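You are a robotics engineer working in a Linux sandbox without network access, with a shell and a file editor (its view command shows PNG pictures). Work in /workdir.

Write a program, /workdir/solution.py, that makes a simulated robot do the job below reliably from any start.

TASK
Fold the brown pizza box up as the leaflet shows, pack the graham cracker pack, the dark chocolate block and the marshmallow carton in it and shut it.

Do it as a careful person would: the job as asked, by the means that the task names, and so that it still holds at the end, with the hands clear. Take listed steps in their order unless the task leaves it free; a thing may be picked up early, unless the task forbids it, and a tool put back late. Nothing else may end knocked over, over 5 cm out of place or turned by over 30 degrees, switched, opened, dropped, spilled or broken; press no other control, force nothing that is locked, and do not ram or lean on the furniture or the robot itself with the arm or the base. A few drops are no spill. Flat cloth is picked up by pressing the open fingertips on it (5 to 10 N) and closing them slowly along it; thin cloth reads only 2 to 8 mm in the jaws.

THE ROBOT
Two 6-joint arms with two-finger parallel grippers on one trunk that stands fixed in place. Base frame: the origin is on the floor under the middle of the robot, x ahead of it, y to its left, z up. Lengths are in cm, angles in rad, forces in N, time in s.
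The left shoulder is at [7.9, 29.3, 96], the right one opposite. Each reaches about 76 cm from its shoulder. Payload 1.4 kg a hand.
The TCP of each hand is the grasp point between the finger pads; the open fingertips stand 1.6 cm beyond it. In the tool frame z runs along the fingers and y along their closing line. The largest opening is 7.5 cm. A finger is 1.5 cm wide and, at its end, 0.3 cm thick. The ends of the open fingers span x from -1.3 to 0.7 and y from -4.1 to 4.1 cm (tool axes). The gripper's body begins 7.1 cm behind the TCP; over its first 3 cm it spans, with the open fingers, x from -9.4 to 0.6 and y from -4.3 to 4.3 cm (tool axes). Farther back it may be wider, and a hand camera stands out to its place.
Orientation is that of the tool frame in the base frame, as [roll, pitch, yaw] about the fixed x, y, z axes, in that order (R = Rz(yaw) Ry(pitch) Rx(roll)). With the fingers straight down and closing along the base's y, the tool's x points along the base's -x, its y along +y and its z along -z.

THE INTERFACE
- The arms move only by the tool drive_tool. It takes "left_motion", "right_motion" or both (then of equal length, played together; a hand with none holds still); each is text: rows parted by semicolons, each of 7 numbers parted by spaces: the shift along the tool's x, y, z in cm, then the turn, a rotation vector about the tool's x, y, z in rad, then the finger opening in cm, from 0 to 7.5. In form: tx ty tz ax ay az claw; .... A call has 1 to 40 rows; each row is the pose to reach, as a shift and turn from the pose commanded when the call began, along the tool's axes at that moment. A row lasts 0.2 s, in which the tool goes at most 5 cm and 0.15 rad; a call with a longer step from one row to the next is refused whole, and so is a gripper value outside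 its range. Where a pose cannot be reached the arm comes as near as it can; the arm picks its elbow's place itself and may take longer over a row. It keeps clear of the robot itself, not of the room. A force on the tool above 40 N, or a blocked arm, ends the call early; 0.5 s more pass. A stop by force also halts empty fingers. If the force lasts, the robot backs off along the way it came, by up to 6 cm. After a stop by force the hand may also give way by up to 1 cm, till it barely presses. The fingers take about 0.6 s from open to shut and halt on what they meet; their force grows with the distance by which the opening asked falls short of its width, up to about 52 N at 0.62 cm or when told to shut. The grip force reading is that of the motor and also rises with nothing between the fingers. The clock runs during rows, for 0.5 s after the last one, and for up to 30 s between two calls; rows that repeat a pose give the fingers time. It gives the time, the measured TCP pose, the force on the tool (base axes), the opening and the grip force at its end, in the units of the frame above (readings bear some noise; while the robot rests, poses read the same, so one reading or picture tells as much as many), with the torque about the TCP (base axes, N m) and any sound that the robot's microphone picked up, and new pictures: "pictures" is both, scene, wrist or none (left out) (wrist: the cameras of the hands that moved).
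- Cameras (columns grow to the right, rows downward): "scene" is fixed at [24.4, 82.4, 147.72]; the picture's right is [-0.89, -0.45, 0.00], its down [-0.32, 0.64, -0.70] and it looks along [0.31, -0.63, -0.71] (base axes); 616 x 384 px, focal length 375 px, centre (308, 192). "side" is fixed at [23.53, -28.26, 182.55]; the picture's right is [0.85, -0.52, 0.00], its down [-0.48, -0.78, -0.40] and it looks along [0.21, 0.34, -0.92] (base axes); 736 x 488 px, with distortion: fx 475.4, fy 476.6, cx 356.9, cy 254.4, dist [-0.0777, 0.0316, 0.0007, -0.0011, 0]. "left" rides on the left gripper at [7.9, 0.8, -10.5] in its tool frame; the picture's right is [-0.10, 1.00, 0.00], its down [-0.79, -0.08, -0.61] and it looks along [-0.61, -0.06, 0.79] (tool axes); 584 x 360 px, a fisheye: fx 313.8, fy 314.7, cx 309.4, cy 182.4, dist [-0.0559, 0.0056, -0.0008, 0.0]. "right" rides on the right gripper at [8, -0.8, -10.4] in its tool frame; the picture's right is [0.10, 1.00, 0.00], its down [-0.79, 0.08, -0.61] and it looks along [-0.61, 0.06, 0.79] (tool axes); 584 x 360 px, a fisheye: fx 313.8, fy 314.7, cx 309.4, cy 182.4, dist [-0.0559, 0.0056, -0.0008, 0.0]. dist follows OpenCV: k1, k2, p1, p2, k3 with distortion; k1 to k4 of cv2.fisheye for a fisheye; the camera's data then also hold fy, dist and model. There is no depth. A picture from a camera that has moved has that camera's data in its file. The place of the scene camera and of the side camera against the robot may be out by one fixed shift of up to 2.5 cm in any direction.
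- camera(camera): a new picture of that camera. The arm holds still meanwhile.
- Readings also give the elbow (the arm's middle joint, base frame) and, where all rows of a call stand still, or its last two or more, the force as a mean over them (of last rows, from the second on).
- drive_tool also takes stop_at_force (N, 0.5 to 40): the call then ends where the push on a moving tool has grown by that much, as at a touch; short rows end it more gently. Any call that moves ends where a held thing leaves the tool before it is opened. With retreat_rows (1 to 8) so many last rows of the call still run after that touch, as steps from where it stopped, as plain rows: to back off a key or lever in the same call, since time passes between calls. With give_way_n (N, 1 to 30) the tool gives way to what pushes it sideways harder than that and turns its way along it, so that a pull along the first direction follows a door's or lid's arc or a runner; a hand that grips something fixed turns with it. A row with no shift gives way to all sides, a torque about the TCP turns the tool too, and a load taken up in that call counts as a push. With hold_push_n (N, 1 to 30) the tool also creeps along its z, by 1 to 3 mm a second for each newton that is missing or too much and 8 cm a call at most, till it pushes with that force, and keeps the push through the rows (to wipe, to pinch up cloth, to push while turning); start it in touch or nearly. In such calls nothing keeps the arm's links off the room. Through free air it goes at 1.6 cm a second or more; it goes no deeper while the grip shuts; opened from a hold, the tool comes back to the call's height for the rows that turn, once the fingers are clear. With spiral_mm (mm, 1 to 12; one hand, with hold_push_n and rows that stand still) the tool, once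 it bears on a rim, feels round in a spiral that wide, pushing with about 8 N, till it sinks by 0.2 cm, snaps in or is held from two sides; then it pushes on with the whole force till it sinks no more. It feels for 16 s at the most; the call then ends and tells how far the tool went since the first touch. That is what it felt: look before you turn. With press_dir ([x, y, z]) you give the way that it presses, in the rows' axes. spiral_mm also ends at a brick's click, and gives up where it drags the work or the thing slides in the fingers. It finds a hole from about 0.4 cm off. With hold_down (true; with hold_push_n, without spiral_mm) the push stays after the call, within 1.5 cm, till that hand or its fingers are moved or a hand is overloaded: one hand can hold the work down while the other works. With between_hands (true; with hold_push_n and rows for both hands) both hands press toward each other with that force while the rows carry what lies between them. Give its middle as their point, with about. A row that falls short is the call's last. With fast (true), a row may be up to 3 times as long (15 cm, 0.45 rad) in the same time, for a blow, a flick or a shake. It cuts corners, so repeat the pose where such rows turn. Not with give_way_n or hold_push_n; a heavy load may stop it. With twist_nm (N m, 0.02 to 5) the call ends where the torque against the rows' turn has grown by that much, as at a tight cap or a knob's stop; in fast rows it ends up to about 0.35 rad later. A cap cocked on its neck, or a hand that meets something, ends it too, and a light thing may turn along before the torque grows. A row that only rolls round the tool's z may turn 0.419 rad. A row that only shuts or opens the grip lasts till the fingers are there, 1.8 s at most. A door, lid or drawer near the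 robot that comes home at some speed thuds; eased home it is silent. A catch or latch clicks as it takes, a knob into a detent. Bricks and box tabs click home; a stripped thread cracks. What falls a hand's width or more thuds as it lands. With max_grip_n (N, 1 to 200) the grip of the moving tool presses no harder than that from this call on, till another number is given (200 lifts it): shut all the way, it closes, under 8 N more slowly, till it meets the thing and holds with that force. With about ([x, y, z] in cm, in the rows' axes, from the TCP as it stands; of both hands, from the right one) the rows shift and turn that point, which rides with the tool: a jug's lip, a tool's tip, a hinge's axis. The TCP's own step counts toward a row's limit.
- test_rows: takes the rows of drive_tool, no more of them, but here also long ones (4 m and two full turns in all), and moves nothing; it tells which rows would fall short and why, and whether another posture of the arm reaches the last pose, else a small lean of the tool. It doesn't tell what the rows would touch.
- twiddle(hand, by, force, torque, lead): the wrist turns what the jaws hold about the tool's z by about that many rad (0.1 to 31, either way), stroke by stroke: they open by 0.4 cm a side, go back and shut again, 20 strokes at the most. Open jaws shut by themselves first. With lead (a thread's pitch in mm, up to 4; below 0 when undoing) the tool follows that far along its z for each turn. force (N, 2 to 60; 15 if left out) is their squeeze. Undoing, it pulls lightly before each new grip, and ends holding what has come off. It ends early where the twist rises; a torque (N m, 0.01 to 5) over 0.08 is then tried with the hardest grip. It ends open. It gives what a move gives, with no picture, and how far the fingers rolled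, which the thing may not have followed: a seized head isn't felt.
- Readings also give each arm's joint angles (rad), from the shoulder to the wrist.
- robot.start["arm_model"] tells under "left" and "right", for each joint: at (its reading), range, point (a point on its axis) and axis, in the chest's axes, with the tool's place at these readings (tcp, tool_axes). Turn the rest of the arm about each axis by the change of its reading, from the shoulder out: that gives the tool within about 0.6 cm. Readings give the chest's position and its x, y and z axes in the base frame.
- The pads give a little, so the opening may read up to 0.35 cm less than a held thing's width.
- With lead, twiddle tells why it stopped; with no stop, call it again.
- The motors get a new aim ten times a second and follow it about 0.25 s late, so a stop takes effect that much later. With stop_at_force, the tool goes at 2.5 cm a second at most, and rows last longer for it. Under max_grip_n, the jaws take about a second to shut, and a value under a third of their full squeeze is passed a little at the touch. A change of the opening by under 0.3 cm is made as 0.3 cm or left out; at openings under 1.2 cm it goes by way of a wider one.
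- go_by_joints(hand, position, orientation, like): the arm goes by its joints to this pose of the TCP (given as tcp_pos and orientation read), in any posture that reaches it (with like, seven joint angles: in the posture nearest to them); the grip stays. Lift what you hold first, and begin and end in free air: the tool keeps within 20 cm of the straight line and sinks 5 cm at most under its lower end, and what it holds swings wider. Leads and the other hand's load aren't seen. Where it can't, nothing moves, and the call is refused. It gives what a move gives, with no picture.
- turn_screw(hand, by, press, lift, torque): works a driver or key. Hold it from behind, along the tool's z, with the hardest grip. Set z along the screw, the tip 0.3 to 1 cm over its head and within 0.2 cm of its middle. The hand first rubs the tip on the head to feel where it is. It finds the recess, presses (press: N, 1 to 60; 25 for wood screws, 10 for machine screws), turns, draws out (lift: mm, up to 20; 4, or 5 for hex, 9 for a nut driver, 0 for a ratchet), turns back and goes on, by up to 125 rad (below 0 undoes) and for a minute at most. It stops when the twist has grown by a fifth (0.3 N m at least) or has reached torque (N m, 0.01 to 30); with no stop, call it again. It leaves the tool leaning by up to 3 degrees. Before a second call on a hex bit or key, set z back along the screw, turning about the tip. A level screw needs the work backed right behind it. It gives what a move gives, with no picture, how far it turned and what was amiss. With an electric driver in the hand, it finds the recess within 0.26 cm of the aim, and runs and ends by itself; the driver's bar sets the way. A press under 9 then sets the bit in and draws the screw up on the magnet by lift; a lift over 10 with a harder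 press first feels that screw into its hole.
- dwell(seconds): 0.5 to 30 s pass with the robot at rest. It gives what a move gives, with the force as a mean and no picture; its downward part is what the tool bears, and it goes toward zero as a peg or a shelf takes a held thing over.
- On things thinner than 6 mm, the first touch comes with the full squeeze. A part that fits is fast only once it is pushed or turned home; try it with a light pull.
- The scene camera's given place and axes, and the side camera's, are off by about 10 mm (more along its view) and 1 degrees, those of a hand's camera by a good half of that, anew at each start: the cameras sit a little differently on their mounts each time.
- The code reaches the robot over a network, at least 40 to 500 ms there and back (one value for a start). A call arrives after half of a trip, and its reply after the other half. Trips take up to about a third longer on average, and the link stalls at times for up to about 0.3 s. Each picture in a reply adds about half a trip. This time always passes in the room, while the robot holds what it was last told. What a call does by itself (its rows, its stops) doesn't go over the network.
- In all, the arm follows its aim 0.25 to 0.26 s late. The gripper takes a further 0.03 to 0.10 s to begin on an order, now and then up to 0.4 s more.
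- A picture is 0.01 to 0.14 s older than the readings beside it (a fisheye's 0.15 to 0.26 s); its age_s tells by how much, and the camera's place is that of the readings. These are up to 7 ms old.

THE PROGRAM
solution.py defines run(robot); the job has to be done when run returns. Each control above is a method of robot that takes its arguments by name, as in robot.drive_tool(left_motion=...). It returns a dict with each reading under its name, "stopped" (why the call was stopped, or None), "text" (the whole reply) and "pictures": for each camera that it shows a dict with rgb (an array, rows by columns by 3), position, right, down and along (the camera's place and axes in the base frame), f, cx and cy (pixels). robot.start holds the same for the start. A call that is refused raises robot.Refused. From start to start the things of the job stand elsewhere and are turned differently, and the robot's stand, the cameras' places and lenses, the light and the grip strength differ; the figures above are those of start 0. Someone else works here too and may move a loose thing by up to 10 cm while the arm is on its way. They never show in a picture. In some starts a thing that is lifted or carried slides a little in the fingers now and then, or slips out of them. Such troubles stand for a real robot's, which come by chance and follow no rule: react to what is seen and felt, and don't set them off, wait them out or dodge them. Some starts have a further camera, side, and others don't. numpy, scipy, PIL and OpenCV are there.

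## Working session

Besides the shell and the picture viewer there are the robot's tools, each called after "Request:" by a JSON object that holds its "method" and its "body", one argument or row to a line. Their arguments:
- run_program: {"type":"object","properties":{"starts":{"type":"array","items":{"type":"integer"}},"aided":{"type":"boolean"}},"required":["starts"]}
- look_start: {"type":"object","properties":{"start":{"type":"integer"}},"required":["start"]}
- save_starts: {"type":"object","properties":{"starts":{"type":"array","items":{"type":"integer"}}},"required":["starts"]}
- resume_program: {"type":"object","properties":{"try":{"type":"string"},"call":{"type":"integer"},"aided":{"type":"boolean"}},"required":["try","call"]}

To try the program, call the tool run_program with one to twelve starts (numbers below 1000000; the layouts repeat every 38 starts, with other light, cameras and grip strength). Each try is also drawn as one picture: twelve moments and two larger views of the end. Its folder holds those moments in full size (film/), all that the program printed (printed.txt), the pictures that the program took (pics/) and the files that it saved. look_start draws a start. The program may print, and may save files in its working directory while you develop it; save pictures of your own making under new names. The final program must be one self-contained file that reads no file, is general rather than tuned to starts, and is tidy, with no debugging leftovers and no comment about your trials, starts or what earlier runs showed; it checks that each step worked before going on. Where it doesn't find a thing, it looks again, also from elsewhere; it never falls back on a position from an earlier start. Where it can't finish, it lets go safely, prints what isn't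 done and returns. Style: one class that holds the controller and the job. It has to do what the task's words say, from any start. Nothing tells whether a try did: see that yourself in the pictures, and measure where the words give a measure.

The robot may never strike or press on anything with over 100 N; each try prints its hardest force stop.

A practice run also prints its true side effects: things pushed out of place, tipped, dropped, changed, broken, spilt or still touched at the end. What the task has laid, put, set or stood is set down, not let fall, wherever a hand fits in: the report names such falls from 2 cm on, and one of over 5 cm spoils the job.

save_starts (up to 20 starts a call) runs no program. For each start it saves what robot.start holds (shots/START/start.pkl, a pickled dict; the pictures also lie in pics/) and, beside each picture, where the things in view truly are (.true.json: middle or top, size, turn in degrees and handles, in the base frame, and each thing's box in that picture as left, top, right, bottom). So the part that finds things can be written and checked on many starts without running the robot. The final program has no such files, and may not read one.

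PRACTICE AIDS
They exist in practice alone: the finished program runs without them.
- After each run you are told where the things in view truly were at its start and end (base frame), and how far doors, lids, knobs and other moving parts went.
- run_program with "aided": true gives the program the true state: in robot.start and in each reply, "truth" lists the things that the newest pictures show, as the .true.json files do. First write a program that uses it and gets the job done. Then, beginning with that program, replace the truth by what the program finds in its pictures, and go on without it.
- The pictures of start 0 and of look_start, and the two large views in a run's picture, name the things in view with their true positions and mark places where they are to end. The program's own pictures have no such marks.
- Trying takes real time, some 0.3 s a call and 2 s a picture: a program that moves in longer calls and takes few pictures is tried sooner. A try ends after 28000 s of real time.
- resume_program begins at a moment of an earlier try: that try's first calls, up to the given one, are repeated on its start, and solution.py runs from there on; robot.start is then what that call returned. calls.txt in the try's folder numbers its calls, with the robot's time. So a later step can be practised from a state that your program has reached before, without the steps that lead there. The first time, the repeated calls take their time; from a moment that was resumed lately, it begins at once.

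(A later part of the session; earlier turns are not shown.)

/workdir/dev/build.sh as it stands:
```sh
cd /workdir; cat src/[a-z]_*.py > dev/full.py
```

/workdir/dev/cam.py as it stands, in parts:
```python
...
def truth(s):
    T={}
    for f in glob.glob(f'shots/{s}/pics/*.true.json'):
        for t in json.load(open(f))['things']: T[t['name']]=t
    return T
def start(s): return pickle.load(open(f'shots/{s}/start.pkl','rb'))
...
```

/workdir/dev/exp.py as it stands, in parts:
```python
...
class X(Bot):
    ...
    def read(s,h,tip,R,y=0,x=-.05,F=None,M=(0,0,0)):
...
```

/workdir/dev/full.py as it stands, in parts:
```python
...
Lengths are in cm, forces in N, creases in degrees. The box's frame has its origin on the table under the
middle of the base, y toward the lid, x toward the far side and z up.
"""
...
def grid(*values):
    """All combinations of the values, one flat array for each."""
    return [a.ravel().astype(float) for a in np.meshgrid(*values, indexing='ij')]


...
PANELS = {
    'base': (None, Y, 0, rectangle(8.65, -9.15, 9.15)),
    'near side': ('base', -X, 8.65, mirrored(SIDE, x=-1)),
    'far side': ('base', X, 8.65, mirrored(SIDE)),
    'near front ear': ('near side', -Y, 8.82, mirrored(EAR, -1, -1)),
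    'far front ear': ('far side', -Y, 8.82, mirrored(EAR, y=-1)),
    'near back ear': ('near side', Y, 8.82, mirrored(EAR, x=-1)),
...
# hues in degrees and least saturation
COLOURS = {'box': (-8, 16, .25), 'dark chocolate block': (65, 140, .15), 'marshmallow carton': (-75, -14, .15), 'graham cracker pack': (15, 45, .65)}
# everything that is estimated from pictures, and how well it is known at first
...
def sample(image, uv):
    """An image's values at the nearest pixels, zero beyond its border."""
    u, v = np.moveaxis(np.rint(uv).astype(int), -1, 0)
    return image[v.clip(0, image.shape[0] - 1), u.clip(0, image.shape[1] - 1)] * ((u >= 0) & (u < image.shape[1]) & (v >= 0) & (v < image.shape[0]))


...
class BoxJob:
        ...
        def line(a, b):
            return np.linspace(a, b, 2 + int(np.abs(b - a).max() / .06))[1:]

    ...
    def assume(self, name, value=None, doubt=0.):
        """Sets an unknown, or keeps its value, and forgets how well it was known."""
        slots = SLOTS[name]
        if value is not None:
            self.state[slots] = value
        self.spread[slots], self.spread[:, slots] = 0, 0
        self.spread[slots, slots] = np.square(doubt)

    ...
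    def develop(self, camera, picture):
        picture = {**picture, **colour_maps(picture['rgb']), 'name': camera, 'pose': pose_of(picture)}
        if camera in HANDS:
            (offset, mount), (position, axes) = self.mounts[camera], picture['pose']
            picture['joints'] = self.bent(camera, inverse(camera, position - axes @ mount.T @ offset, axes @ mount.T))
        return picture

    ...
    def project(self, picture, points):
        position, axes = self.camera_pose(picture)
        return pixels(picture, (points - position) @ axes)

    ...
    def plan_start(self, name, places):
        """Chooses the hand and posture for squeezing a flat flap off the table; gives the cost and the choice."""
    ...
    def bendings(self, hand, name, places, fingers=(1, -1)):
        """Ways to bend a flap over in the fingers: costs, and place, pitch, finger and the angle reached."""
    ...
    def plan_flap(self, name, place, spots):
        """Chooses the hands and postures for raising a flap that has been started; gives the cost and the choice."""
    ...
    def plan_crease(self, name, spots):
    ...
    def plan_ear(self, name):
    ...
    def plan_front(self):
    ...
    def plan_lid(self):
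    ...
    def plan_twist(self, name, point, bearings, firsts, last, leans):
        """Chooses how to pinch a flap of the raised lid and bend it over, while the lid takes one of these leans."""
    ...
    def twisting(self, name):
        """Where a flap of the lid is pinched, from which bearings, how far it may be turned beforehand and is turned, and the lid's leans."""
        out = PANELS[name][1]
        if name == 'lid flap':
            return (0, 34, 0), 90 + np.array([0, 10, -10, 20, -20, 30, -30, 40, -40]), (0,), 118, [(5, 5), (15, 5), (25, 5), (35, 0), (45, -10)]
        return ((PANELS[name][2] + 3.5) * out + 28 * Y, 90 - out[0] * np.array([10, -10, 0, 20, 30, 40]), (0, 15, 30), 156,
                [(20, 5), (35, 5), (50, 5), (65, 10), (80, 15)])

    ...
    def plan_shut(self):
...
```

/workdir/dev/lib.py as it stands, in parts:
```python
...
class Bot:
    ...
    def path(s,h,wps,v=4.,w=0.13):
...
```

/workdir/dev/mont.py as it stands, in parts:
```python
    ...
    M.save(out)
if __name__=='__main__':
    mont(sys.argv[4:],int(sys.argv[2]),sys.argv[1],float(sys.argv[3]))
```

```bash
cd /workdir; cat src/i_pack.py src/j_shut.py; cat dev/aid.py; cat solution.py
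```

```text
    def snack_pose(self, name):
        """A snack's middle and axes in the box's frame."""
        (middle, R, _), (origin, Rb) = self.things[name], self.box_frame()
        return (middle - origin) @ Rb, Rb.T @ R

    def plan_pack(self, name):
        """Chooses the hand and its axes on a snack, where it lies and in the box."""
        half, lanes = SNACKS[name]
        middle, axes = self.snack_pose(name)
        pitch, roll, finger, flip = grid(range(-10, 51, 5), (0, 8, -8), (1, -1), (0, 1))
        taking, laying = axes @ straddling(Y, 0, roll, pitch, finger), turn(2, flip * np.pi) @ straddling(Y, 0, 0, pitch, finger)
        spots = np.array([middle + 9 * Z, middle, (0, lanes[0], 10), (0, lanes[2], 1.5)])
        cost = ((pitch - 15) / 20) ** 2 + (roll / 5) ** 2
        options = []
        for hand in HANDS:
            numbers, costs, _ = self.postures(hand, spots, np.stack([taking, taking, laying, laying], 1), np.array([7.5, 2 * half[1] + 2, 2 * half[1], 2 * half[1]]), cost,
                                              touching=[*SNACKS, 'near back ear', 'far back ear'], best=2)
            options += [(cost, hand, axes.T @ taking[i], laying[i], (pitch[i], roll[i], finger[i], flip[i])) for i, cost in zip(numbers[:1], costs)]
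        return min(options, key=lambda option: option[0], default=(np.inf,))

    def pack(self, name):
        """Takes a snack by its long sides and lays it in its lane across the box."""
        cost, hand, grip, laying, info = self.plan_pack(name)
        print(name, 'pack %.1f' % cost, hand, np.array(info))
        half, lanes = SNACKS[name]
        middle, axes = self.snack_pose(name)
        R, wide = axes @ grip, min(7.5, 2 * half[1] + 2.6)
        height = max(2 * half[2] - 1.5, .3 + lowest(R, wide))
        tip = np.r_[middle[:2], height]
        self.park(OTHER[hand])
        self.hover(hand, tip + 8 * Z, R, wide)
        self.move(hand, [tip + 3 * Z, tip], R, wide, speed=1.5)
        self.move(hand, [tip] * 6, R, 0, max_grip_n=8)
        self.rep(hand, 'gripped %s' % tip.round(1))
        del self.things[name]
        high = height + 7
        self.move(hand, tip + 7 * Z, R, 0, speed=2)
        self.carry(hand, (0, lanes[0], high), laying)
        low = height + CARD
        self.move(hand, [(0, lanes[0], low + 3), (0, lanes[1], low + 2.8), (0, lanes[1], low + .5), (0, lanes[2], low + .45), (0, lanes[2], low - .1)], laying, 0, speed=.7)
        self.rep(hand, 'laid')
        tip, gap = self.tip(hand)[0], self.readings[hand + '_finger_gap'] + .8
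        self.move(hand, [(0, lanes[2], low)] * 3, laying, gap, speed=.5)
        self.move(hand, [(0, lanes[2], low + 2.5), (0, lanes[2], 10)], laying, gap, speed=1.5)
        self.rep(hand, 'done')

    def carry(self, hand, goal, R):
        """Takes what the hand holds straight across, turning it the way that the wrist allows."""
        tip, axes = self.tip(hand)
        start, end = self.joints(hand), self.joints_for(hand, np.array(goal, float), R)
        share = np.linspace(0, 1, 9)[1:, None]
        turned = self.box_frame()[1].T @ self.mounting(hand)[0] @ chain(hand, start + share * (end - start) + self.value(hand)[:6])[1]
        self.move(hand, tip + share * (goal - tip), turned, 0, speed=3)

    def lid_stages(self):
        """States of the closing lid, with how far from its hinge it is pushed, and the opening of the pushing hand."""
        first = np.array([self.folds[name] for name in LID[:2]])
        stages = np.array([(48, 13, 15, 2), (72, 17, 13.5, 3), (89, 22, 11.5, 4), (89.5, 38, 9, 6), (89.8, 50, 6.8, 6.5), (90, 59, 5.1, 6.5)], float)
        stages = np.r_[[(*first, np.interp(first.sum(), [60, 150], [15, 8]), 2)], stages[(stages[:, :2].sum(1) > first.sum() + 12) | (stages[:, 0] == 90)]]
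        return self.posed(LID[:2], stages), stages[:, 2], stages[:, 3]

    @staticmethod
    def on_face(name, folds, place, reach):
        """A point on the outer face of a panel of the lid, so far from its crease, and the way into that face."""
        Rp, tp = panel_frames(folds)[name]
        return tp + Rp @ (place, PANELS[name][2] + reach, -CARD / 2), Rp[:, 2]

    def plan_shut(self):
        states, reaches, gaps = self.lid_stages()
        skew, pitch, finger = grid((-15, 0, 15), range(-30, 41, 10), (1, -1))
        R = np.stack([straddling(Y, skew, roll, pitch, finger) for roll in np.interp(reaches, [5, 14], [41, 28])], 1)
        tips = np.array([self.on_face('lid', folds, 0, reach)[0] for folds, reach in zip(states, reaches)]) + Y
        ways = skews, pitches, fingers = grid((-10, 0, 10), range(-20, 31, 5), (1, -1))
        axes = np.stack([straddling(-Y, skews, roll, pitches, fingers) for roll in (15, 35, 50, 40)], 1)
        spots, widths = [(0, -4, 5.8), (0, -3.5, 9), (0, -3, 17), (0, -9.7, 3.5)], np.array([7.5, 5, 6, 0])
        options = []
        for hand in HANDS:
            behind = self.postures(hand, tips, R, gaps, (pitch / 25) ** 2 + (skew / 15) ** 2, states, LID, at=pad(gaps, -finger[:, None]), stepwise=True)
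            ahead = self.postures(OTHER[hand], spots, axes, widths, (pitches / 15) ** 2 + (skews / 8) ** 2, self.posed(LID[:2], [(90, lid) for lid in (90, 76, 56, 56)]),
                                  PANELS, at=pad(widths, -fingers[:, None]), stepwise=True)
            total, i, j = self.best_pair(behind, ahead)
            if i is not None:
                options.append((total, hand, R[i], finger[i], [way[j] for way in ways]))
        return min(options, key=lambda option: option[0], default=(np.inf,))

    def shut_lid(self):
        """One hand pushes the lid over and then backs the box; the other stops it from sliding and tucks the flap in."""
        cost, hand, R, finger, ahead = self.plan_shut()
        print('shut %.1f' % cost, hand, finger, np.array(ahead))
        states, reaches, gaps = self.lid_stages()
        spots, ways = zip(*(self.on_face('lid', folds, 0, reach) for folds, reach in zip(states, reaches)))
        tips = np.array([just_touching('lid', folds, spot, A, gap, -way, -finger) for folds, spot, A, way, gap in zip(states, spots, R, ways, gaps)])
        forces = np.array([way * max(0, .3 * (folds['lid'] - 10)) / reach for folds, way, reach in zip(states, ways, reaches)])
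        at, other, stop, axes = pad(gaps, -finger), OTHER[hand], np.array([0, -9.7, 3.5]), straddling(-Y, ahead[0], 40, *ahead[1:])
        self.hover(other, stop - 2 * Y + 5 * Z, axes, 0)
        self.move(other, [stop - 2 * Y, stop], axes, 0, speed=1.5)
        self.busy.add(other)
        self.hover(hand, tips[0] + 2.5 * Y - 6 * R[0, :, 2], R[0], gaps[0], at[0])
        self.move(hand, tips[0] + 2.5 * Y, R[0], gaps[0], at=at[0])
        for k in range(len(states)):
            self.move(hand, [tips[k]] * 2, R[k], gaps[k], forces[k], at[k], 1.2)
            self.rep(hand, str(tips[k].round(1)), at[k])
        self.rep(hand, 'rear', pad(gaps[-1], finger))
        self.folds.update(states[-1])
        self.busy = {hand}
        self.move(other, stop - 4 * Y + 2 * Z, axes, 0)
        self.ahead = ahead

    def tuck_flap(self, hand, skew, pitch, finger):
        """Straddles the lid's front edge, folds the flap in with the outer finger and leads it down into the box."""
        # the lid's crease and the flap's, how far from the edge the inner and the outer finger lie, the push on the lid and on the flap
        stages = np.array([(48, self.folds['lid flap'] - 25, 3, 4.2, 0, 0), (60, self.folds['lid flap'] - 15, 3, 3.8, .7, 0), (66, 85, 3.5, 3.4, 1, 2),
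                           (68, 110, 4, 3.4, 1, 3), (73, 107, 4, 3.4, 1, 3), (77, 102, 4, 3.2, 1, 2.5)])
        for lid, flap, inner, outer, press, push in stages:
            folds = {**self.folds, 'lid': lid, 'lid flap': flap}
            (top, down), (face, back) = self.on_face('lid', folds, 0, width_of('lid') - inner), self.on_face('lid flap', folds, 0, outer)
            gap, R = min(7.5, length(top - face)), straddling(-Y, skew, np.degrees(np.arctan2(*(top - face)[:0:-1])), pitch, finger)
            if not press:
                self.hover(hand, top - 3 * R[:, 2], R, gap, pad(gap, -finger))
            self.move(hand, [face] * 2, R, gap, press * down + push * back, pad(gap, finger), .8)
            self.rep(hand, '%s %.0f' % (face.round(1), np.degrees(np.arctan2(*(top - face)[:0:-1]))), pad(gap, finger))
        R, gaps = straddling(-Y, skew, 12, pitch, finger), np.array([gap, gap, 7.5, 7.5])
        self.move(hand, [top] * 4, R, gaps, -2 * Z, pad(gaps, -finger), 1)
        self.rep(hand, 'open', pad(7.5, -finger))
        top[2] = 5.8
        self.move(hand, [top] * 2, R, 7.5, -8 * Z, pad(7.5, -finger), 1)
        self.rep(hand, 'home', pad(7.5, -finger))
        self.call('dwell', seconds=20)
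        self.withdraw(OTHER[hand], 14)
        self.rep(hand, 'home', pad(7.5, -finger))
        for z in (6, 6.5, 7, 8):
            top[2] = z
            self.move(hand, [top] * 2, R, 7.5, 0 * Z, pad(7.5, -finger), .5)
            self.rep(hand, 'up', pad(7.5, -finger))
        self.withdraw(hand, 14)
        self.rep(hand, 'done')
import sys,pickle,re
from full import *
import full
np.set_printoptions(precision=2,suppress=True,linewidth=200)
from cam import project as project0
TN={n:'brown pizza box '+n.replace('near','left').replace('far','right').replace('wing','lid wing') for n in PANELS}
AB={n:''.join(w[0] for w in n.split()) for n in PANELS};AB['far wing']='fW';AB['near wing']='nW'
class Aid(BoxJob):
    """start 37 with the stored calibration and the true state"""
    def __init__(s,robot,n0=0,run=None):
        s.nc=n0;sys.stdout=open('log.txt','w',buffering=1)
        s.talk=0;s.T={};s.n=0;s.fr=[]
        if 'left_tcp_pos' not in robot.start or 'right_tcp_pos' not in robot.start: robot.start.update(robot.dwell(seconds=.5));s.nc+=1
        BoxJob.__init__(s,robot)
        x=pickle.load(open('/workdir/dev/x37.pkl','rb'))
        for h in HANDS: s.calibration[h]=np.r_[x[h][:6],x[h][12:18],x[h][6:12]]
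        s.saved={}
        if run:
            s.saved={k:v for k,v in pickle.load(open('/workdir/runs/%s/states.pkl'%run,'rb')).items() if k<=n0};s.__dict__.update(pickle.loads(s.saved[max(s.saved)]))
        else: s.call('camera',camera='side');s.call('dwell',seconds=.5);s.sync()
        print('start |',s.state())
        s.things['leaflet']=(np.array([75,3,87.]),np.eye(3),np.array([10,22,13.]))
    def call(s,control,**a):
        r=BoxJob.call(s,control,**a);s.nc+=1
        for ln in r['text'].split('\n'):
            if not re.match(r'(time_s|(left|right)_(tcp|ori|wrist|moment|finger|gripper|joint|elbow)|chest|(left|right) joints allow|truth|taken|(left|right)_mean)',ln) and ln.strip(): print('   >>',ln[:300])
        for t in (r.get('truth') or []): s.T[t['name']]=t
        return r
    def save(s):
        s.saved[s.nc]=pickle.dumps({k:getattr(s,k) for k in('aim','gap','folds','box','things','T')});pickle.dump(s.saved,open('states.pkl','wb'))
    def sync(s):
        t=s.T['brown pizza box'];s.box=np.r_[t['centre'][:2],np.radians(t['yaw'])]
        for n in PANELS:
            if TN[n] in s.T: s.folds[n]=s.T[TN[n]]['now']
        for n in('graham cracker pack','dark chocolate block','marshmallow carton'):
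            if n in s.T: t=s.T[n];s.things[n]=(np.array(t['centre']),turn(2,np.radians(t['yaw'])),np.array(t['size'])/2)
    def state(s):
        t=s.T['brown pizza box']
        return '%.1f %.1f y%.0f t%.0f '%(*t['centre'][:2],t['yaw'],t['tilt'])+' '.join(f"{AB[n]}={s.T[TN[n]]['now']:.0f}" for n in PANELS if TN[n] in s.T and abs(s.T[TN[n]]['now'])>.5)
    def rep(s,h,tag='',at=TIP):
        print('#%d'%s.nc,h[0],tag,'at',s.tip(h,at)[0].round(1),'F',*np.round(s.readings[h+'_wrist_force']).astype(int),'g%.1f'%s.readings[h+'_finger_gap'],'|',s.state())
    def drive(s,h,q,*a,**k):
        try: BoxJob.drive(s,h,q,*a,**k);s.save()
        except Trouble: s.rep(h,'STOP');print('q left',q[-1]-s.joints(h));raise
    def shot(s,c='side',r=110,at=(0,0,4)):
        cam=s.call('camera',camera=c)['pictures'][c];s.n+=1
        if c in HANDS: cv2.imwrite('o%02d.png'%s.n,cam['rgb'][...,::-1]);return
        o,Rb=s.box_frame();u,v=project0(cam,o+Rb@np.array(at,float)).astype(int);im=np.pad(cam['rgb'],((200,200),(200,200),(0,0)))
        w=int(r*584/360);cv2.imwrite('o%02d.png'%s.n,cv2.resize(im[v+200-r:v+200+r,u+200-w:u+200+w],(584,360),interpolation=cv2.INTER_CUBIC)[...,::-1])

class Fake:
    def __init__(s): s.start=pickle.load(open('/workdir/shots/37/start.pkl','rb'))
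def look(s): s.call('camera',camera='side');s.call('dwell',seconds=.5);s.sync();print('look |',s.state())
Aid.look=look
import sys
sys.path.insert(0,'/workdir/dev')
from aid import *
def run(robot):
    b=Aid(robot,324,'067_start37');b.look()
    for n in SNACKS:
        b.pack(n);b.park('right');b.call('camera',camera='side');b.call('dwell',seconds=.5);b.sync()
        for m in SNACKS: p,R=b.snack_pose(m);print('   ',m,p.round(2),np.degrees(np.arctan2(R[1,0],R[0,0])).round(0),b.T[m]['tilt'])
    b.shot(r=70)
```

```bash
cd /workdir; cat dev/t35.py dev/t36.py; cat dev/vis.py | head -60; cat shots/0/pics/*side*.true.json | head -c 2500
```

```text
import sys;sys.path.insert(0,'/workdir/dev')
from full import *
import pickle,time
from cam import truth,start
np.set_printoptions(precision=2,suppress=True,linewidth=200)
data,st=pickle.load(open('dev/cal37.pkl','rb'))
class F: start=st
b=BoxJob(F);t0=time.time()
fixed=[b.develop(c,st['pictures'][c]) for c in('scene','side')]
P=np.array(grid(np.arange(20,70,2),np.arange(-30,46,2),np.radians(np.arange(-180,180,6)))).T
print(b.search('box',fixed[:1],P,2),b.box,time.time()-t0)
for p in fixed: print(b.fit(p,'box'),b.box,b.table,time.time()-t0)
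x=pickle.load(open('dev/x37.pkl','rb'));ref=BoxJob(F);ref.assume('box',[46.6,2.2,np.radians(2)])
for h in HANDS: ref.assume(h,np.r_[x[h][:6],x[h][12:18],x[h][6:12]])
def cmp(h):
    g=np.random.default_rng(0);tips=g.uniform([-18,-20,0],[4,30,5],(200,3));R=leaning(g.uniform(0,40,200),g.uniform(0,360,200),g.uniform(0,360,200))
    q=ref.joints_for(h,tips,R);ok=slack(q)>.1;out=[]
    for qq,t,A in zip(q[ok],tips[ok],R[ok]):
        b.readings[h+'_joint angles']=np.insert(qq,2,0);p,B=b.tip(h);out.append(np.r_[p-t,np.degrees(rotvec(B@A.T))])
    out=np.array(out);return out.mean(0),out.std(0)
for h in HANDS:
  D=[d for d in data if d['h']==h]
  for k,d in enumerate(D[int(sys.argv[1])::2]):
    p=b.develop(h,d['cam']);b.readings[h+'_finger_gap']=d['g'];b.fit_fingers(p);n=b.fit(p,'box');m=b.last[2]
    if k in(0,1,2,5,10): print(h,k,n,'mean %.2f sd %.2f'%(np.nanmean(m),np.nanstd(m)),b.box,'%.2f'%b.table,*cmp(h))
print(time.time()-t0)
R=[]
for d in data:
    h=d['h'];p=b.develop(h,d['cam']);keep=b.state.copy(),b.spread.copy()
    b.assume(h);b.assume('box');b.assume('table')
    plate,local,pts,away=b.silhouette(p,'box');uv=b.project(p,pts);n=unit(b.project(p,pts+.01*away)-uv)
    m=find_edges(p,'box',uv,n,np.full(len(uv),3.));eye=b.camera_pose(p)[0]
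    o=RIMS['box'];R+=[np.c_[m,local[:,2],length(pts-eye),length(uv-[309,182]),away[:,2]]];b.state,b.spread=keep
R=np.concatenate(R);R=R[np.isfinite(R[:,0])]
for nm,k in(('far',R[:,1]>0),('near',R[:,1]<0)):
    for lo,hi in((0,25),(25,32),(32,40),(40,80)):
        j=k&(R[:,2]>lo)&(R[:,2]<hi);print(nm,lo,j.sum(),'%.2f %.2f'%(np.median(R[j,0]),R[j,0].std()))
import sys;sys.path.insert(0,'/workdir/dev')
from full import *
import pickle,time
from cam import truth,start
np.set_printoptions(precision=1,suppress=True,linewidth=200)
ims=[]
for s in range(38):
  st=start(s);T=truth(s)
  class F: start=st
  b=BoxJob(F);t0=time.time()
  pics=[b.develop(c,st['pictures'][c]) for c in sys.argv[1].split(',')]
  o='%d'%s
  for th in ('box','leaflet',*SNACKS):
    ok=b.find(th,pics);t=T.get({'box':'brown pizza box'}.get(th,th));v=b.value(th)
    if th=='box': off=v[:2]-t['centre'][:2]
    if ok and th!='box': b.found.add(th)
    o+=' | %s %s %.2f %s'%(th[:4],'' if ok else 'NO',b.score,b.counts)
    if t and ok:
        e=v[:2]-t['centre'][:2]-off*(th!='box');a=(np.degrees(v[2])-t['yaw']+90)%180-90
        if length(e)>(3 if th=='box' else 1.2) or abs(a)>5: o+=' ERR %s %.0f'%(e,a)
    if th=='leaflet': o+=str(v*[1,1,57.3])
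  b.find_table(pics)
  if 'NO' in o or 'ERR' in o or s<2: print(o,'%.1f'%(time.time()-t0))
  if s in (1,4,7,11,15,17,22,24,33):
    p=pics[0];im=p['rgb'].copy()
    for th in PLATES:
        R,t=b.plates(th);pl,lo,_=RIMS[th]
        for u in b.project(p,apply(R[pl],lo)+t[pl])[::2]: cv2.circle(im,tuple(int(x) for x in u),1,(255,0,0),-1)
    cv2.polylines(im,[b.project(p,np.c_[b.top,np.full(len(b.top),b.table)]).astype(np.int32)],True,(255,255,0),2)
    ims.append(cv2.resize(im,(400,250),interpolation=cv2.INTER_AREA))
cv2.imwrite('view/b.png',np.vstack([np.hstack(ims[i:i+3]) for i in (0,3,6)])[...,::-1])
from lib import *
from cam import project
from scipy.optimize import least_squares
from scipy.ndimage import map_coordinates
HALF=.15
def mir(P): return [(-x,y) for x,y in P][::-1]
def flipy(P): return [(x,-y) for x,y in P][::-1]
SIDE=[(8.65,-8.82),(14.15,-8.82),(14.15,8.82),(8.65,8.82)]
EAR=[(8.95,8.82),(14.0,8.82),(14.0,12.9),(13.1,14.7),(8.95,14.7)]
WING=[(8.17,15.3),(9.3,15.75),(10.9,17.1),(12.2,18.9),(12.95,20.6),(12.95,29.7),(8.17,31.4)]
PANELS={
 'base':(None,(0,0),(1,0),[(-8.65,-9.15),(8.65,-9.15),(8.65,9.15),(-8.65,9.15)]),
 'ls':('base',(-8.65,0),(0,1),mir(SIDE)),'rs':('base',(8.65,0),(0,-1),SIDE),
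 'lfe':('ls',(0,-8.82),(-1,0),mir(flipy(EAR))),'rfe':('rs',(0,-8.82),(-1,0),flipy(EAR)),
 'lbe':('ls',(0,8.82),(1,0),mir(EAR)),'rbe':('rs',(0,8.82),(1,0),EAR),
 'fw':('base',(0,-9.15),(-1,0),[(-8.75,-14.66),(8.75,-14.66),(8.75,-9.15),(-8.75,-9.15)]),
 'wt':('fw',(0,-14.66),(-1,0),[(-8.3,-15.34),(8.3,-15.34),(8.3,-14.66),(-8.3,-14.66)]),
 'iw':('wt',(0,-15.34),(-1,0),[(-8.2,-20.75),(8.2,-20.75),(8.3,-15.34),(-8.3,-15.34)]),
 'bw':('base',(0,9.16),(1,0),[(-8.75,9.16),(8.75,9.16),(8.75,14.67),(-8.75,14.67)]),
 'l':('bw',(0,14.67),(1,0),[(-8.3,14.67),(8.3,14.67),(8.3,32.0),(-8.3,32.0)]),
 'llw':('l',(-8.17,0),(0,1),mir(WING)),'rlw':('l',(8.17,0),(0,-1),WING),
 'lf':('l',(0,32.0),(1,0),[(-7.7,32.0),(7.7,32.0),(6.6,36.8),(-6.6,36.8)])}
def frames(ang):
    F={}
    for n,(par,pv,ax,_) in PANELS.items():
        if par is None: F[n]=(np.eye(3),np.array([0,0,HALF]));continue
        R=rv(np.r_[ax,0]*np.radians(ang.get(n,0)));p=np.r_[pv,0.];R0,t0=F[par]
        F[n]=(R0@R,t0+R0@(p-R@p))
    return F
def samples(step=.5):
    S=[]
    for n,(_,_,_,poly) in PANELS.items():
        P=np.array(poly,float)
        for k,(a,b) in enumerate(zip(P,np.roll(P,-1,0))):
            L=np.linalg.norm(b-a);d=(b-a)/L;m=max(1,int(L/step))
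            for t in (np.arange(m)+.5)/m: S.append((n,k,*(a+(b-a)*t),d[1],-d[0]))
    return S
S=samples();SN=np.array([s[0] for s in S]);SK=np.array([s[1] for s in S]);SP=np.array([s[2:4] for s in S]);SO=np.array([s[4:6] for s in S])
def inside(poly,Q,m=0.):
    P=np.array(poly,float);D=np.roll(P,-1,0)-P;N=np.c_[D[:,1],-D[:,0]];N/=np.linalg.norm(N,axis=1)[:,None]
    return (Q@N.T-(P*N).sum(1)).max(-1)<m
FREE=~np.any([inside(p[3],SP+.6*SO,.1) for p in PANELS.values()],0)
def moved(cam,x,about=None):
    R=rv(x[3:6]);c=dict(cam);p=np.asarray(cam['position'])
    c['position']=p+x[:3] if about is None else about+R@(p-about)+x[:3]
    for k in('right','down','along'): c[k]=R@cam[k]
    return c
def feats(rgb):
    f=cv2.GaussianBlur(rgb.astype(np.float32),(0,0),.7)
    return np.log(f[...,0]+12),(f[...,0]-f[...,2])/(f.sum(-1)+20)
def fit_flat(cam,c,Rb,widths=(45,30,16,8,4,3),verbose=False):
    L,C=feats(cam['rgb']);H,Wd=L.shape
    P=c+np.c_[SP[FREE],np.full(FREE.sum(),.3)]@Rb.T;O=np.c_[SO[FREE],np.zeros(FREE.sum())]@Rb.T
    T=np.cross([0,0,1.],O);x=np.zeros(6);about=np.asarray(cam['position'])+cam['along']*14
    for w in widths:
        cm=moved(cam,x,about);uv=project(cm,P);t=project(cm,P+.05*T)-uv;t/=np.linalg.norm(t,axis=1)[:,None]
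        n=np.c_[t[:,1],-t[:,0]];n*=np.sign(((project(cm,P+.05*O)-uv)*n).sum(1))[:,None]
        s=np.arange(-w-5,w+5.01,.5);G=uv[:,None]+s[None,:,None]*n[:,None]
        sm=lambda I:np.mean([map_coordinates(I,[G[...,1]+k*t[:,1:2],G[...,0]+k*t[:,0:1]],order=1,cval=np.nan) for k in(-1.5,0,1.5)],0)
        l,ch=sm(L),sm(C);i=np.arange(10,len(s)-10)
{"time_s": 0.0, "things": [{"name": "brown pizza box", "centre": [53.1, 22.7, 74.1], "size": [17.3, 18.3, 0.3], "yaw": 26.0, "tilt": 0, "foot_top_z": [74.0, 74.3], "box": [302, 177, 398, 253]}, {"name": "graham cracker pack", "centre": [43.5, -20.8, 75.1], "size": [12.5, 5.4, 2.2], "yaw": 113.0, "tilt": 0, "foot_top_z": [74.0, 76.2], "box": [385, 349, 447, 403]}, {"name": "brown pizza box inside", "top": [53.0, 22.9, 74.3], "size": [14.6, 14.6], "yaw": 26.0}, {"name": "dark chocolate block", "centre": [57.6, -28.4, 74.8], "size": [11.0, 3.8, 1.7], "yaw": 78.0, "tilt": 0, "foot_top_z": [74.0, 75.7], "box": [468, 345, 505, 398]}, {"name": "marshmallow carton", "centre": [62.4, -11.9, 75.3], "size": [12.0, 3.8, 2.6], "yaw": -113.0, "tilt": 0, "foot_top_z": [74.0, 76.6], "box": [447, 273, 476, 327]}, {"name": "brown pizza box left side", "centre": [42.8, 17.8, 74.1], "moves": "turns", "axis": [-0.44, 0.9, 0.0], "pivot": [45.3, 19.0, 74.1], "now": -0.0, "shut_open": [90.0, 0.0], "box": [291, 218, 361, 269]}, {"name": "brown pizza box left back ear", "centre": [37.7, 28.3, 74.1], "handles": [[37.7, 30.9, 74.1]], "moves": "turns", "axis": [0.9, 0.44, 0.0], "pivot": [38.9, 25.7, 74.1], "now": 0.0, "shut_open": [90.0, 0.0], "box": [274, 211, 302, 233]}, {"name": "brown pizza box left front ear", "centre": [48.0, 7.2, 74.1], "handles": [[49.9, 5.6, 74.1]], "moves": "turns", "axis": [-0.9, -0.44, 0.0], "pivot": [46.6, 9.8, 74.1], "now": -0.0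, "shut_open": [90.0, 0.0], "box": [350, 254, 382, 278]}, {"name": "brown pizza box back wall", "centre": [47.9, 33.5, 74.1], "moves": "turns", "axis": [0.9, 0.44, 0.0], "pivot": [49.1, 31.0, 74.1], "now": -0.0, "shut_open": [90.0, 0.0]}, {"name": "brown pizza box front wall", "centre": [58.3, 12.0, 74.1], "moves": "turns", "axis": [-0.9, -0.44, 0.0], "pivot": [57.1, 14.5, 74.1], "now": -0.0, "shut_open": [90.0, 0.0], "box": [362, 201, 417, 265]}, {"name": "brown pizza box left lid wing", "centre": [33.5, 39.5, 74.1], "handles": [[31.3, 39.9, 74.1]], "moves": "turns", "axis": [-0.44, 0.9, 0.0], "pivot": [35.6, 40.2, 74.1], "now": 0.0, "shut_open": [90.0, 0.0], "box": [229, 176, 279, 209]}, {"name": "brown pizza box wall top", "centre": [59.7, 9.2, 74.1], "moves": "turns", "axis": [-0.9, -0.44, 0.0], "pivot": [59.5, 9.5, 74.1], "now": -0.0, "shut_open": [90.0, 0.0], "box": [383, 212, 419, 264]}, {"name": "brown pizza box inner wall", "centre": [61.0, 6.5, 74.1], "handles": [[61.8, 4.8, 74.1]], "moves": "turns", "axis": [-0.9, -0.44
```

```bash
cd /workdir; cat dev/cam.py | head -40; cat > dev/t38.py <<'E'
import sys;sys.path.insert(0,'/workdir/dev')
from full import *
import pickle,time
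from cam import truth,start
import matplotlib
E
python3 -c "import matplotlib" ; ls runs | tail -3; ls runs/071_start37; cat runs/071_start37/printed.txt | tail; tail -3 runs/071_start37/calls.txt
```

```text
import json,pickle,glob,numpy as np,cv2
def project(cam,P):
    P=np.asarray(P,float)-np.asarray(cam['position'])
    x=P@np.asarray(cam['right']);y=P@np.asarray(cam['down']);z=P@np.asarray(cam['along'])
    f=cam['f'];fy=cam.get('fy',f);m=cam.get('model')
    if m=='fisheye':
        r=np.hypot(x,y)+1e-12;t=np.arctan2(r,z);k=cam['dist']
        td=t*(1+k[0]*t**2+k[1]*t**4+k[2]*t**6+k[3]*t**8)
        u=x/r*td;v=y/r*td
    else:
        u=x/z;v=y/z
        if m is not None:
            k1,k2,p1,p2,k3=cam['dist'];r2=u*u+v*v;g=1+k1*r2+k2*r2**2+k3*r2**3
            u,v=u*g+2*p1*u*v+p2*(r2+2*u*u),v*g+p1*(r2+2*v*v)+2*p2*u*v
    return np.stack([cam['cx']+f*u,cam['cy']+fy*v],-1)
def truth(s):
    T={}
    for f in glob.glob(f'shots/{s}/pics/*.true.json'):
        for t in json.load(open(f))['things']: T[t['name']]=t
    return T
def start(s): return pickle.load(open(f'shots/{s}/start.pkl','rb'))
def rectify(cam,c,a,xr,yr,res,z=74.3):
    X,Y=np.meshgrid(np.arange(xr[0],xr[1],res),np.arange(yr[0],yr[1],res),indexing='ij')
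    P=np.stack([c[0]+np.cos(a)*X-np.sin(a)*Y,c[1]+np.sin(a)*X+np.cos(a)*Y,np.full_like(X,z)],-1)
    uv=project(cam,P).astype(np.float32)
    return cv2.remap(cam['rgb'],uv[...,0],uv[...,1],cv2.INTER_CUBIC)
069_start37
070_start37
071_start37
calls.txt
film
film.png
log.txt
o01.png
pics
printed.txt
solution.py
states.pkl
358 984.5 s camera
359 985.9 s dwell
360 986.1 s cameraTraceback (most recent call last):
  File "<string>", line 1, in <module>
    import matplotlib
ModuleNotFoundError: No module named 'matplotlib'
```

View /workdir/view/b.png

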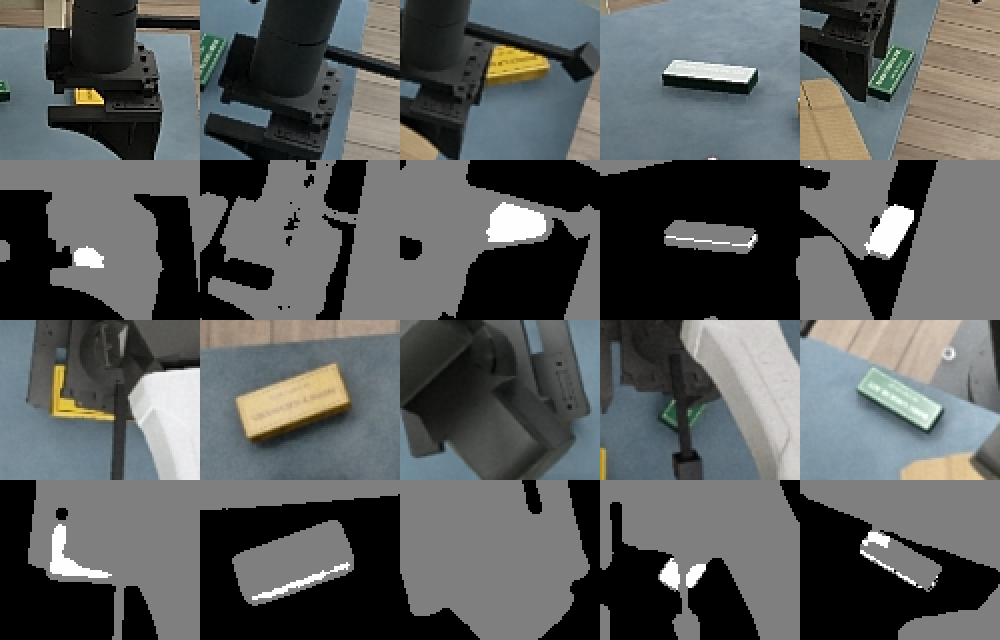

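```bash
cd /workdir; python3 - <<'E'
import re
p='src/b_view.py';s=open(p).read()
s=s.replace("'graham cracker pack': (15, 45, .65)","'graham cracker pack': (15, 45, .45)")
open(p,'w').write(s)
E
bash dev/build.sh; cat > dev/t38.py <<'E'
import sys;sys.path.insert(0,'/workdir/dev')
from full import *
import pickle,time
from cam import truth,start,rectify
ims=[]
for s in range(38):
  st=start(s);T=truth(s)
  class F: start=st
  b=BoxJob(F)
  p=b.develop('side',st['pictures']['side']);q=b.develop('scene',st['pictures']['scene'])
  xs,ys=np.arange(105,0,-.6),np.arange(70,-60,-.6)
  cells=np.c_[(*grid(xs,ys),np.full(len(xs)*len(ys),74.))]
  a=b.project(p,cells);c=b.project(q,cells)
  A=np.stack([sample(p['rgb'][...,k],a) for k in range(3)],-1);C=np.stack([sample(q['rgb'][...,k],c) for k in range(3)],-1)
  use=(sample(q['table'],c)&~sample(p['table'],a))|(A.sum(1)==0)
  im=np.where(use[:,None],C,A).reshape(len(xs),-1,3).astype(np.uint8).copy()
  cv2.putText(im,str(s),(2,14),0,.5,(255,0,0),2)
  for x in (30,50): cv2.line(im,(0,int((105-x)/.6)),(400,int((105-x)/.6)),(255,0,0),1)
  ims.append(im)
ims+=[ims[0]*0]*2
cv2.imwrite('view/b.png',np.vstack([np.hstack(ims[i:i+7]+[ims[0]*0]*(7-len(ims[i:i+7]))) for i in range(0,38,7)])[...,::-1])
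E
python3 dev/t38.py
```

```text
(no output)
```

View /workdir/view/b.png

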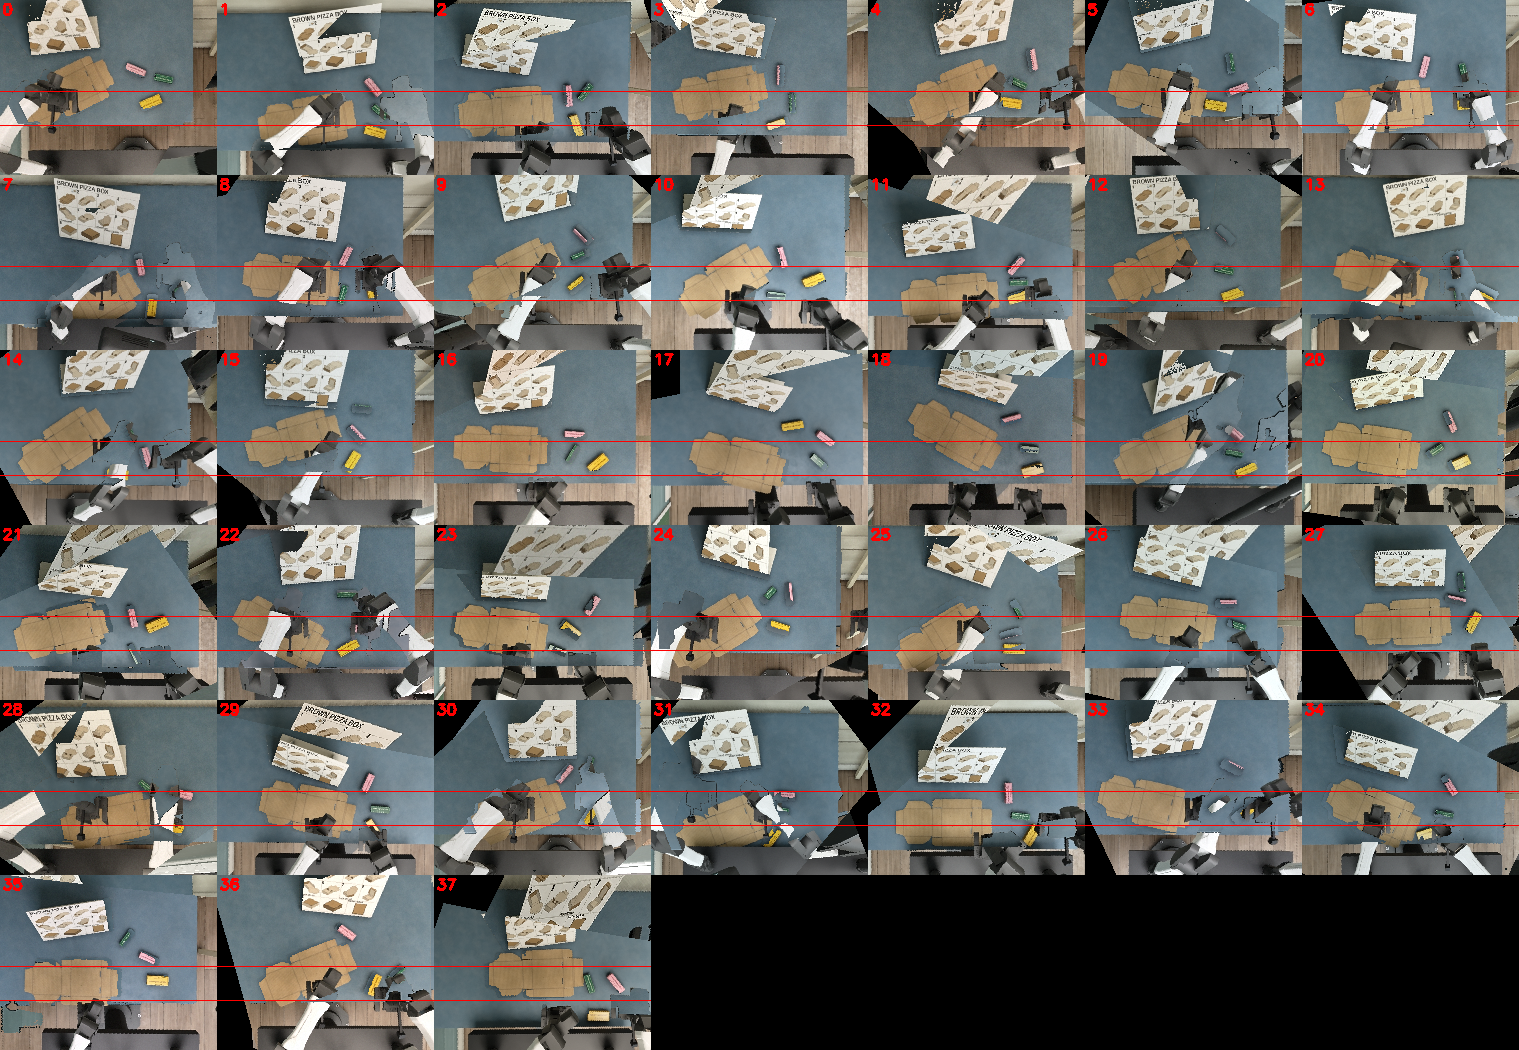

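```bash
cd /workdir; cat > dev/t39.py <<'E'
import sys;sys.path.insert(0,'/workdir/dev')
from full import *
import pickle,time
from cam import truth,start
class F: start=start(37)
b=BoxJob(F)
NS,FS='near side','far side'
f={}
def st(**k):
    f.update({n.replace('_',' '):v for n,v in k.items()});return dict(f)
CS=[(0,-13,0),(0,13,0),(0,18,.2),(0,-18,.2)]
steps=[('start near',st(),lambda:b.plan_start(NS,(0,-4,4))),
('start far',st(),lambda:b.plan_start(FS,(0,-4,4))),
('raise near',st(near_side=15),lambda:b.plan_flap(NS,0,[(3,0,0),(6,0,.3),(4,3,.5),(4,-3,.5)])),
('raise far',st(near_side=70,far_side=15),lambda:b.plan_flap(FS,0,[(-1,0,0),(-3,0,.2),(-2,-4,.5),(-2,4,.5)])),
('crease near',st(far_side=70),lambda:b.plan_crease(NS,CS)),
('crease far',st(near_side=88),lambda:b.plan_crease(FS,CS)),
('start inner',st(far_side=88),lambda:b.plan_start('inner wall',(-2,))),
('nfe',st(inner_wall=15),lambda:b.plan_ear('near front ear')),
('ffe',st(near_front_ear=88),lambda:b.plan_ear('far front ear')),
('front',st(far_front_ear=88),lambda:b.plan_front()),
('nbe',st(front_wall=90,wall_top=80,inner_wall=98),lambda:b.plan_ear('near back ear')),
('fbe',st(near_back_ear=88),lambda:b.plan_ear('far back ear')),
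('start flap',st(far_back_ear=88),lambda:b.plan_start('lid flap',(0,-3,3))),
('lid',st(lid_flap=16),lambda:b.plan_lid()),
('nw',st(back_wall=37,lid=9,lid_flap=2),lambda:b.plan_twist('near wing',*b.twisting('near wing'))),
('fw',st(near_wing=90,back_wall=28),lambda:b.plan_twist('far wing',*b.twisting('far wing'))),
('lf',st(far_wing=90),lambda:b.plan_twist('lid flap',*b.twisting('lid flap'))),
('shut',st(lid_flap=66,back_wall=20),lambda:b.plan_shut())]
if __name__=='__main__':
  part=int(sys.argv[1]);out={}
  for name,fo,fn in steps[part::2]:
    for n in PANELS: b.assume(n,fo.get(n,0))
    t0=time.time();C={}
    for x in (34,38,42,46,50):
      for y in (0,10,20):
        for a in (-.6,-.3,0,.3,.6,.9):
            b.assume('box',(x,y,a));C[x,y,a]=fn()[0]
    out[name]=C;print(name,'%.2f s'%((time.time()-t0)/len(C)),flush=True)
    pickle.dump(out,open('dev/maps%d.pkl'%part,'wb'))
E
export OMP_NUM_THREADS=1 OPENBLAS_NUM_THREADS=1; (timeout 570 python3 dev/t39.py 0 & timeout 570 python3 dev/t39.py 1; wait)
```

```text
start far 0.02 s
start near 0.02 s
raise far 0.89 s
raise near 1.49 s
crease far 1.12 s
nfe 0.53 s
crease near 1.13 s
start inner 0.01 s
ffe 0.18 s
front 0.46 s
fbe 0.13 s
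nbe 0.48 s
start flap 0.03 s
lid 0.20 s
fw 0.11 s
nw 0.15 s
shut 0.08 s
lf 0.11 s
```

```bash
cd /workdir; cat > dev/t40.py <<'E'
import pickle,sys
sys.path.insert(0,'dev')
from t39 import steps
o={**pickle.load(open('dev/maps0.pkl','rb')),**pickle.load(open('dev/maps1.pkl','rb'))}
def ch(c): return '.' if c>=20 else '+' if c>=10 else str(int(c))
print(' '*12+'   '.join(('x=%d'%x).ljust(20) for x in (34,38,42,46,50)),'(y 0,10,20; yaw -.6..+.9)')
for n,_,_ in steps:
    print(n.ljust(12)+'   '.join(' '.join(''.join(ch(o[n][x,y,a]) for a in (-.6,-.3,0,.3,.6,.9)) for y in (0,10,20)) for x in (34,38,42,46,50)))
E
python3 dev/t40.py
```

```text
            x=34                   x=38                   x=42                   x=46                   x=50                 (y 0,10,20; yaw -.6..+.9)
start near  002000 002000 002000   000000 000000 000000   000000 000000 000000   000000 000000 000000   001000 000000 000000
start far   000000 000000 000000   003000 010000 010000   026200 253000 121000   26+620 5+7300 365200   5+.+51 9++730 8.+630
raise near  6+++65 56+96. 78+++.   532355 54245. 7868..   732376 7436.. 968+..   .464.6 9367.. ++++..   .898.9 +88+.. ++....
raise far   ...... ..4+3. .55654   .+++.. ..5... +76684   ...... ..5... 6+7687   ...... 4.+8.6 +..998   .9.9.. ...987 ...+++
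crease near 000000 000001 100014   000000 000001 000026   000000 000014 000148   000001 000037 00037+   310131 00026+ 00259+
crease far  000000 000000 000014   000000 000000 000026   000000 000002 000148   000000 000037 10037+   100010 000269 00259+
start inner .30000 930000 .30113   300001 300002 400135   000003 000015 00025+   000016 010139 00147+   00004+ 03236+ 0027+.
nfe         ..24.. ..14.. ..15..   .2226. .2124. .2114.   312235 311226 31113.   112237 11122. 11115.   11224+ 11125. 2112..
ffe         11223. 11126. 1112..   .1128. 4113.. 3115..   .813.. .115.. .32...   ..1... ..2... ..5...   ...... ...... ......
front       .311.. .4011. .5125+   .0058. .0024. .1235.   1003.. 10016. .355+.   0003.. 0012+. .+98..   0015+. 0234.. ......
nbe         .42... .52... .76...   5223.. 8423.. 8663..   42227. 64226. 66425.   42233. 64223+ 76424.   62233. 74222. 9632..
fbe         42222. 4322.. 873...   9222.. 7327.. 954...   .42... .43... .7....   ..3... ...... ......   ...... ...... ......
start flap  0000.. 0000.. 2000..   1000.. 2000.. 50004.   30000. 50000. 91000.   70000. 91000. +4000.   +20000 +30000 .70000
lid         434... 6335.. .5333.   634... .335.. .7433.   .347.. .434.. ..633.   .447.. .654.. ..745.   .58... .955.. ..84..
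nw          .00... ..0... ......   .20... ..0... ......   ..0... ..01.. ...0..   ..04.. ..20.. ...1..   ..1514 ...024 ...2..
fw          ...01. ...31. ....43   ...10. ...50. ....12   ...201 ....01 ....5.   ....00 ....00 ....6.   ....00 ....10 ......
lf          1003.. .112.. ......   .0002. .100.. ..332.   .0000. .1000. ..100.   .10002 ..0002 ..112.   .10002 ..0000 ..11..
shut        4111.. 3111.. 61115.   21112. 21112. 52112.   41111. 41111. 82113.   511127 821138 .4226.   82113. .3114. .935..
```

```bash
cd /workdir; cat > dev/t41.py <<'E'
import sys;sys.path.insert(0,'/workdir/dev')
from t39 import *
np.set_printoptions(precision=1,suppress=True,linewidth=200)
for n in PANELS: b.assume(n,{NS:70,FS:15}.get(n,0))
for x in (38,42,46):
 for y in (0,10,20):
  o=''
  for a in (-.6,-.3,0,.3,.6):
    b.assume('box',(x,y,a))
    o+=' | '+' '.join('%s%.0f'%(h[0],min(99,b.bendings(h,FS,[0,-4,4])[0])) for h in HANDS)+' all %.0f'%min(99,b.plan_flap(FS,0,[(-1,0,0),(-3,0,.2),(-2,-4,.5),(-2,4,.5)])[0])+' %.0f'%min(99,b.plan_flap(FS,0,[(-1,0,0),(-3,0,.2),(-2,-4,.5),(-2,4,.5),(0,7,1),(0,-7,1),(3,8,1),(3,-8,1)])[0])
  print(x,y,o)
E
python3 dev/t41.py
```

```text
38 0  | l99 r0 all 31 31 | l2 r0 all 13 13 | l0 r0 all 14 14 | l0 r2 all 13 13 | l0 r99 all 31 31
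38 10  | l0 r0 all 32 33 | l0 r0 all 30 30 | l0 r1 all 6 6 | l0 r99 all 32 39 | l0 r99 all 32 32
38 20  | l0 r1 all 10 28 | l0 r1 all 7 6 | l0 r99 all 6 6 | l0 r99 all 6 6 | l0 r99 all 8 9
42 0  | l99 r0 all 33 34 | l99 r0 all 35 35 | l1 r1 all 31 15 | l0 r99 all 35 35 | l0 r99 all 34 34
42 10  | l99 r0 all 29 29 | l10 r1 all 28 28 | l0 r2 all 6 31 | l0 r99 all 34 33 | l0 r99 all 30 32
42 20  | l0 r1 all 6 6 | l0 r1 all 12 12 | l0 r99 all 8 7 | l0 r99 all 7 7 | l0 r99 all 9 9
46 0  | l99 r0 all 27 27 | l99 r1 all 31 31 | l9 r9 all 99 99 | l1 r99 all 31 31 | l0 r99 all 27 27
46 10  | l99 r1 all 5 28 | l99 r1 all 31 31 | l3 r99 all 13 13 | l0 r99 all 9 8 | l0 r99 all 31 31
46 20  | l1 r1 all 10 10 | l99 r99 all 99 99 | l4 r99 all 99 99 | l0 r99 all 9 9 | l0 r99 all 9 9
```

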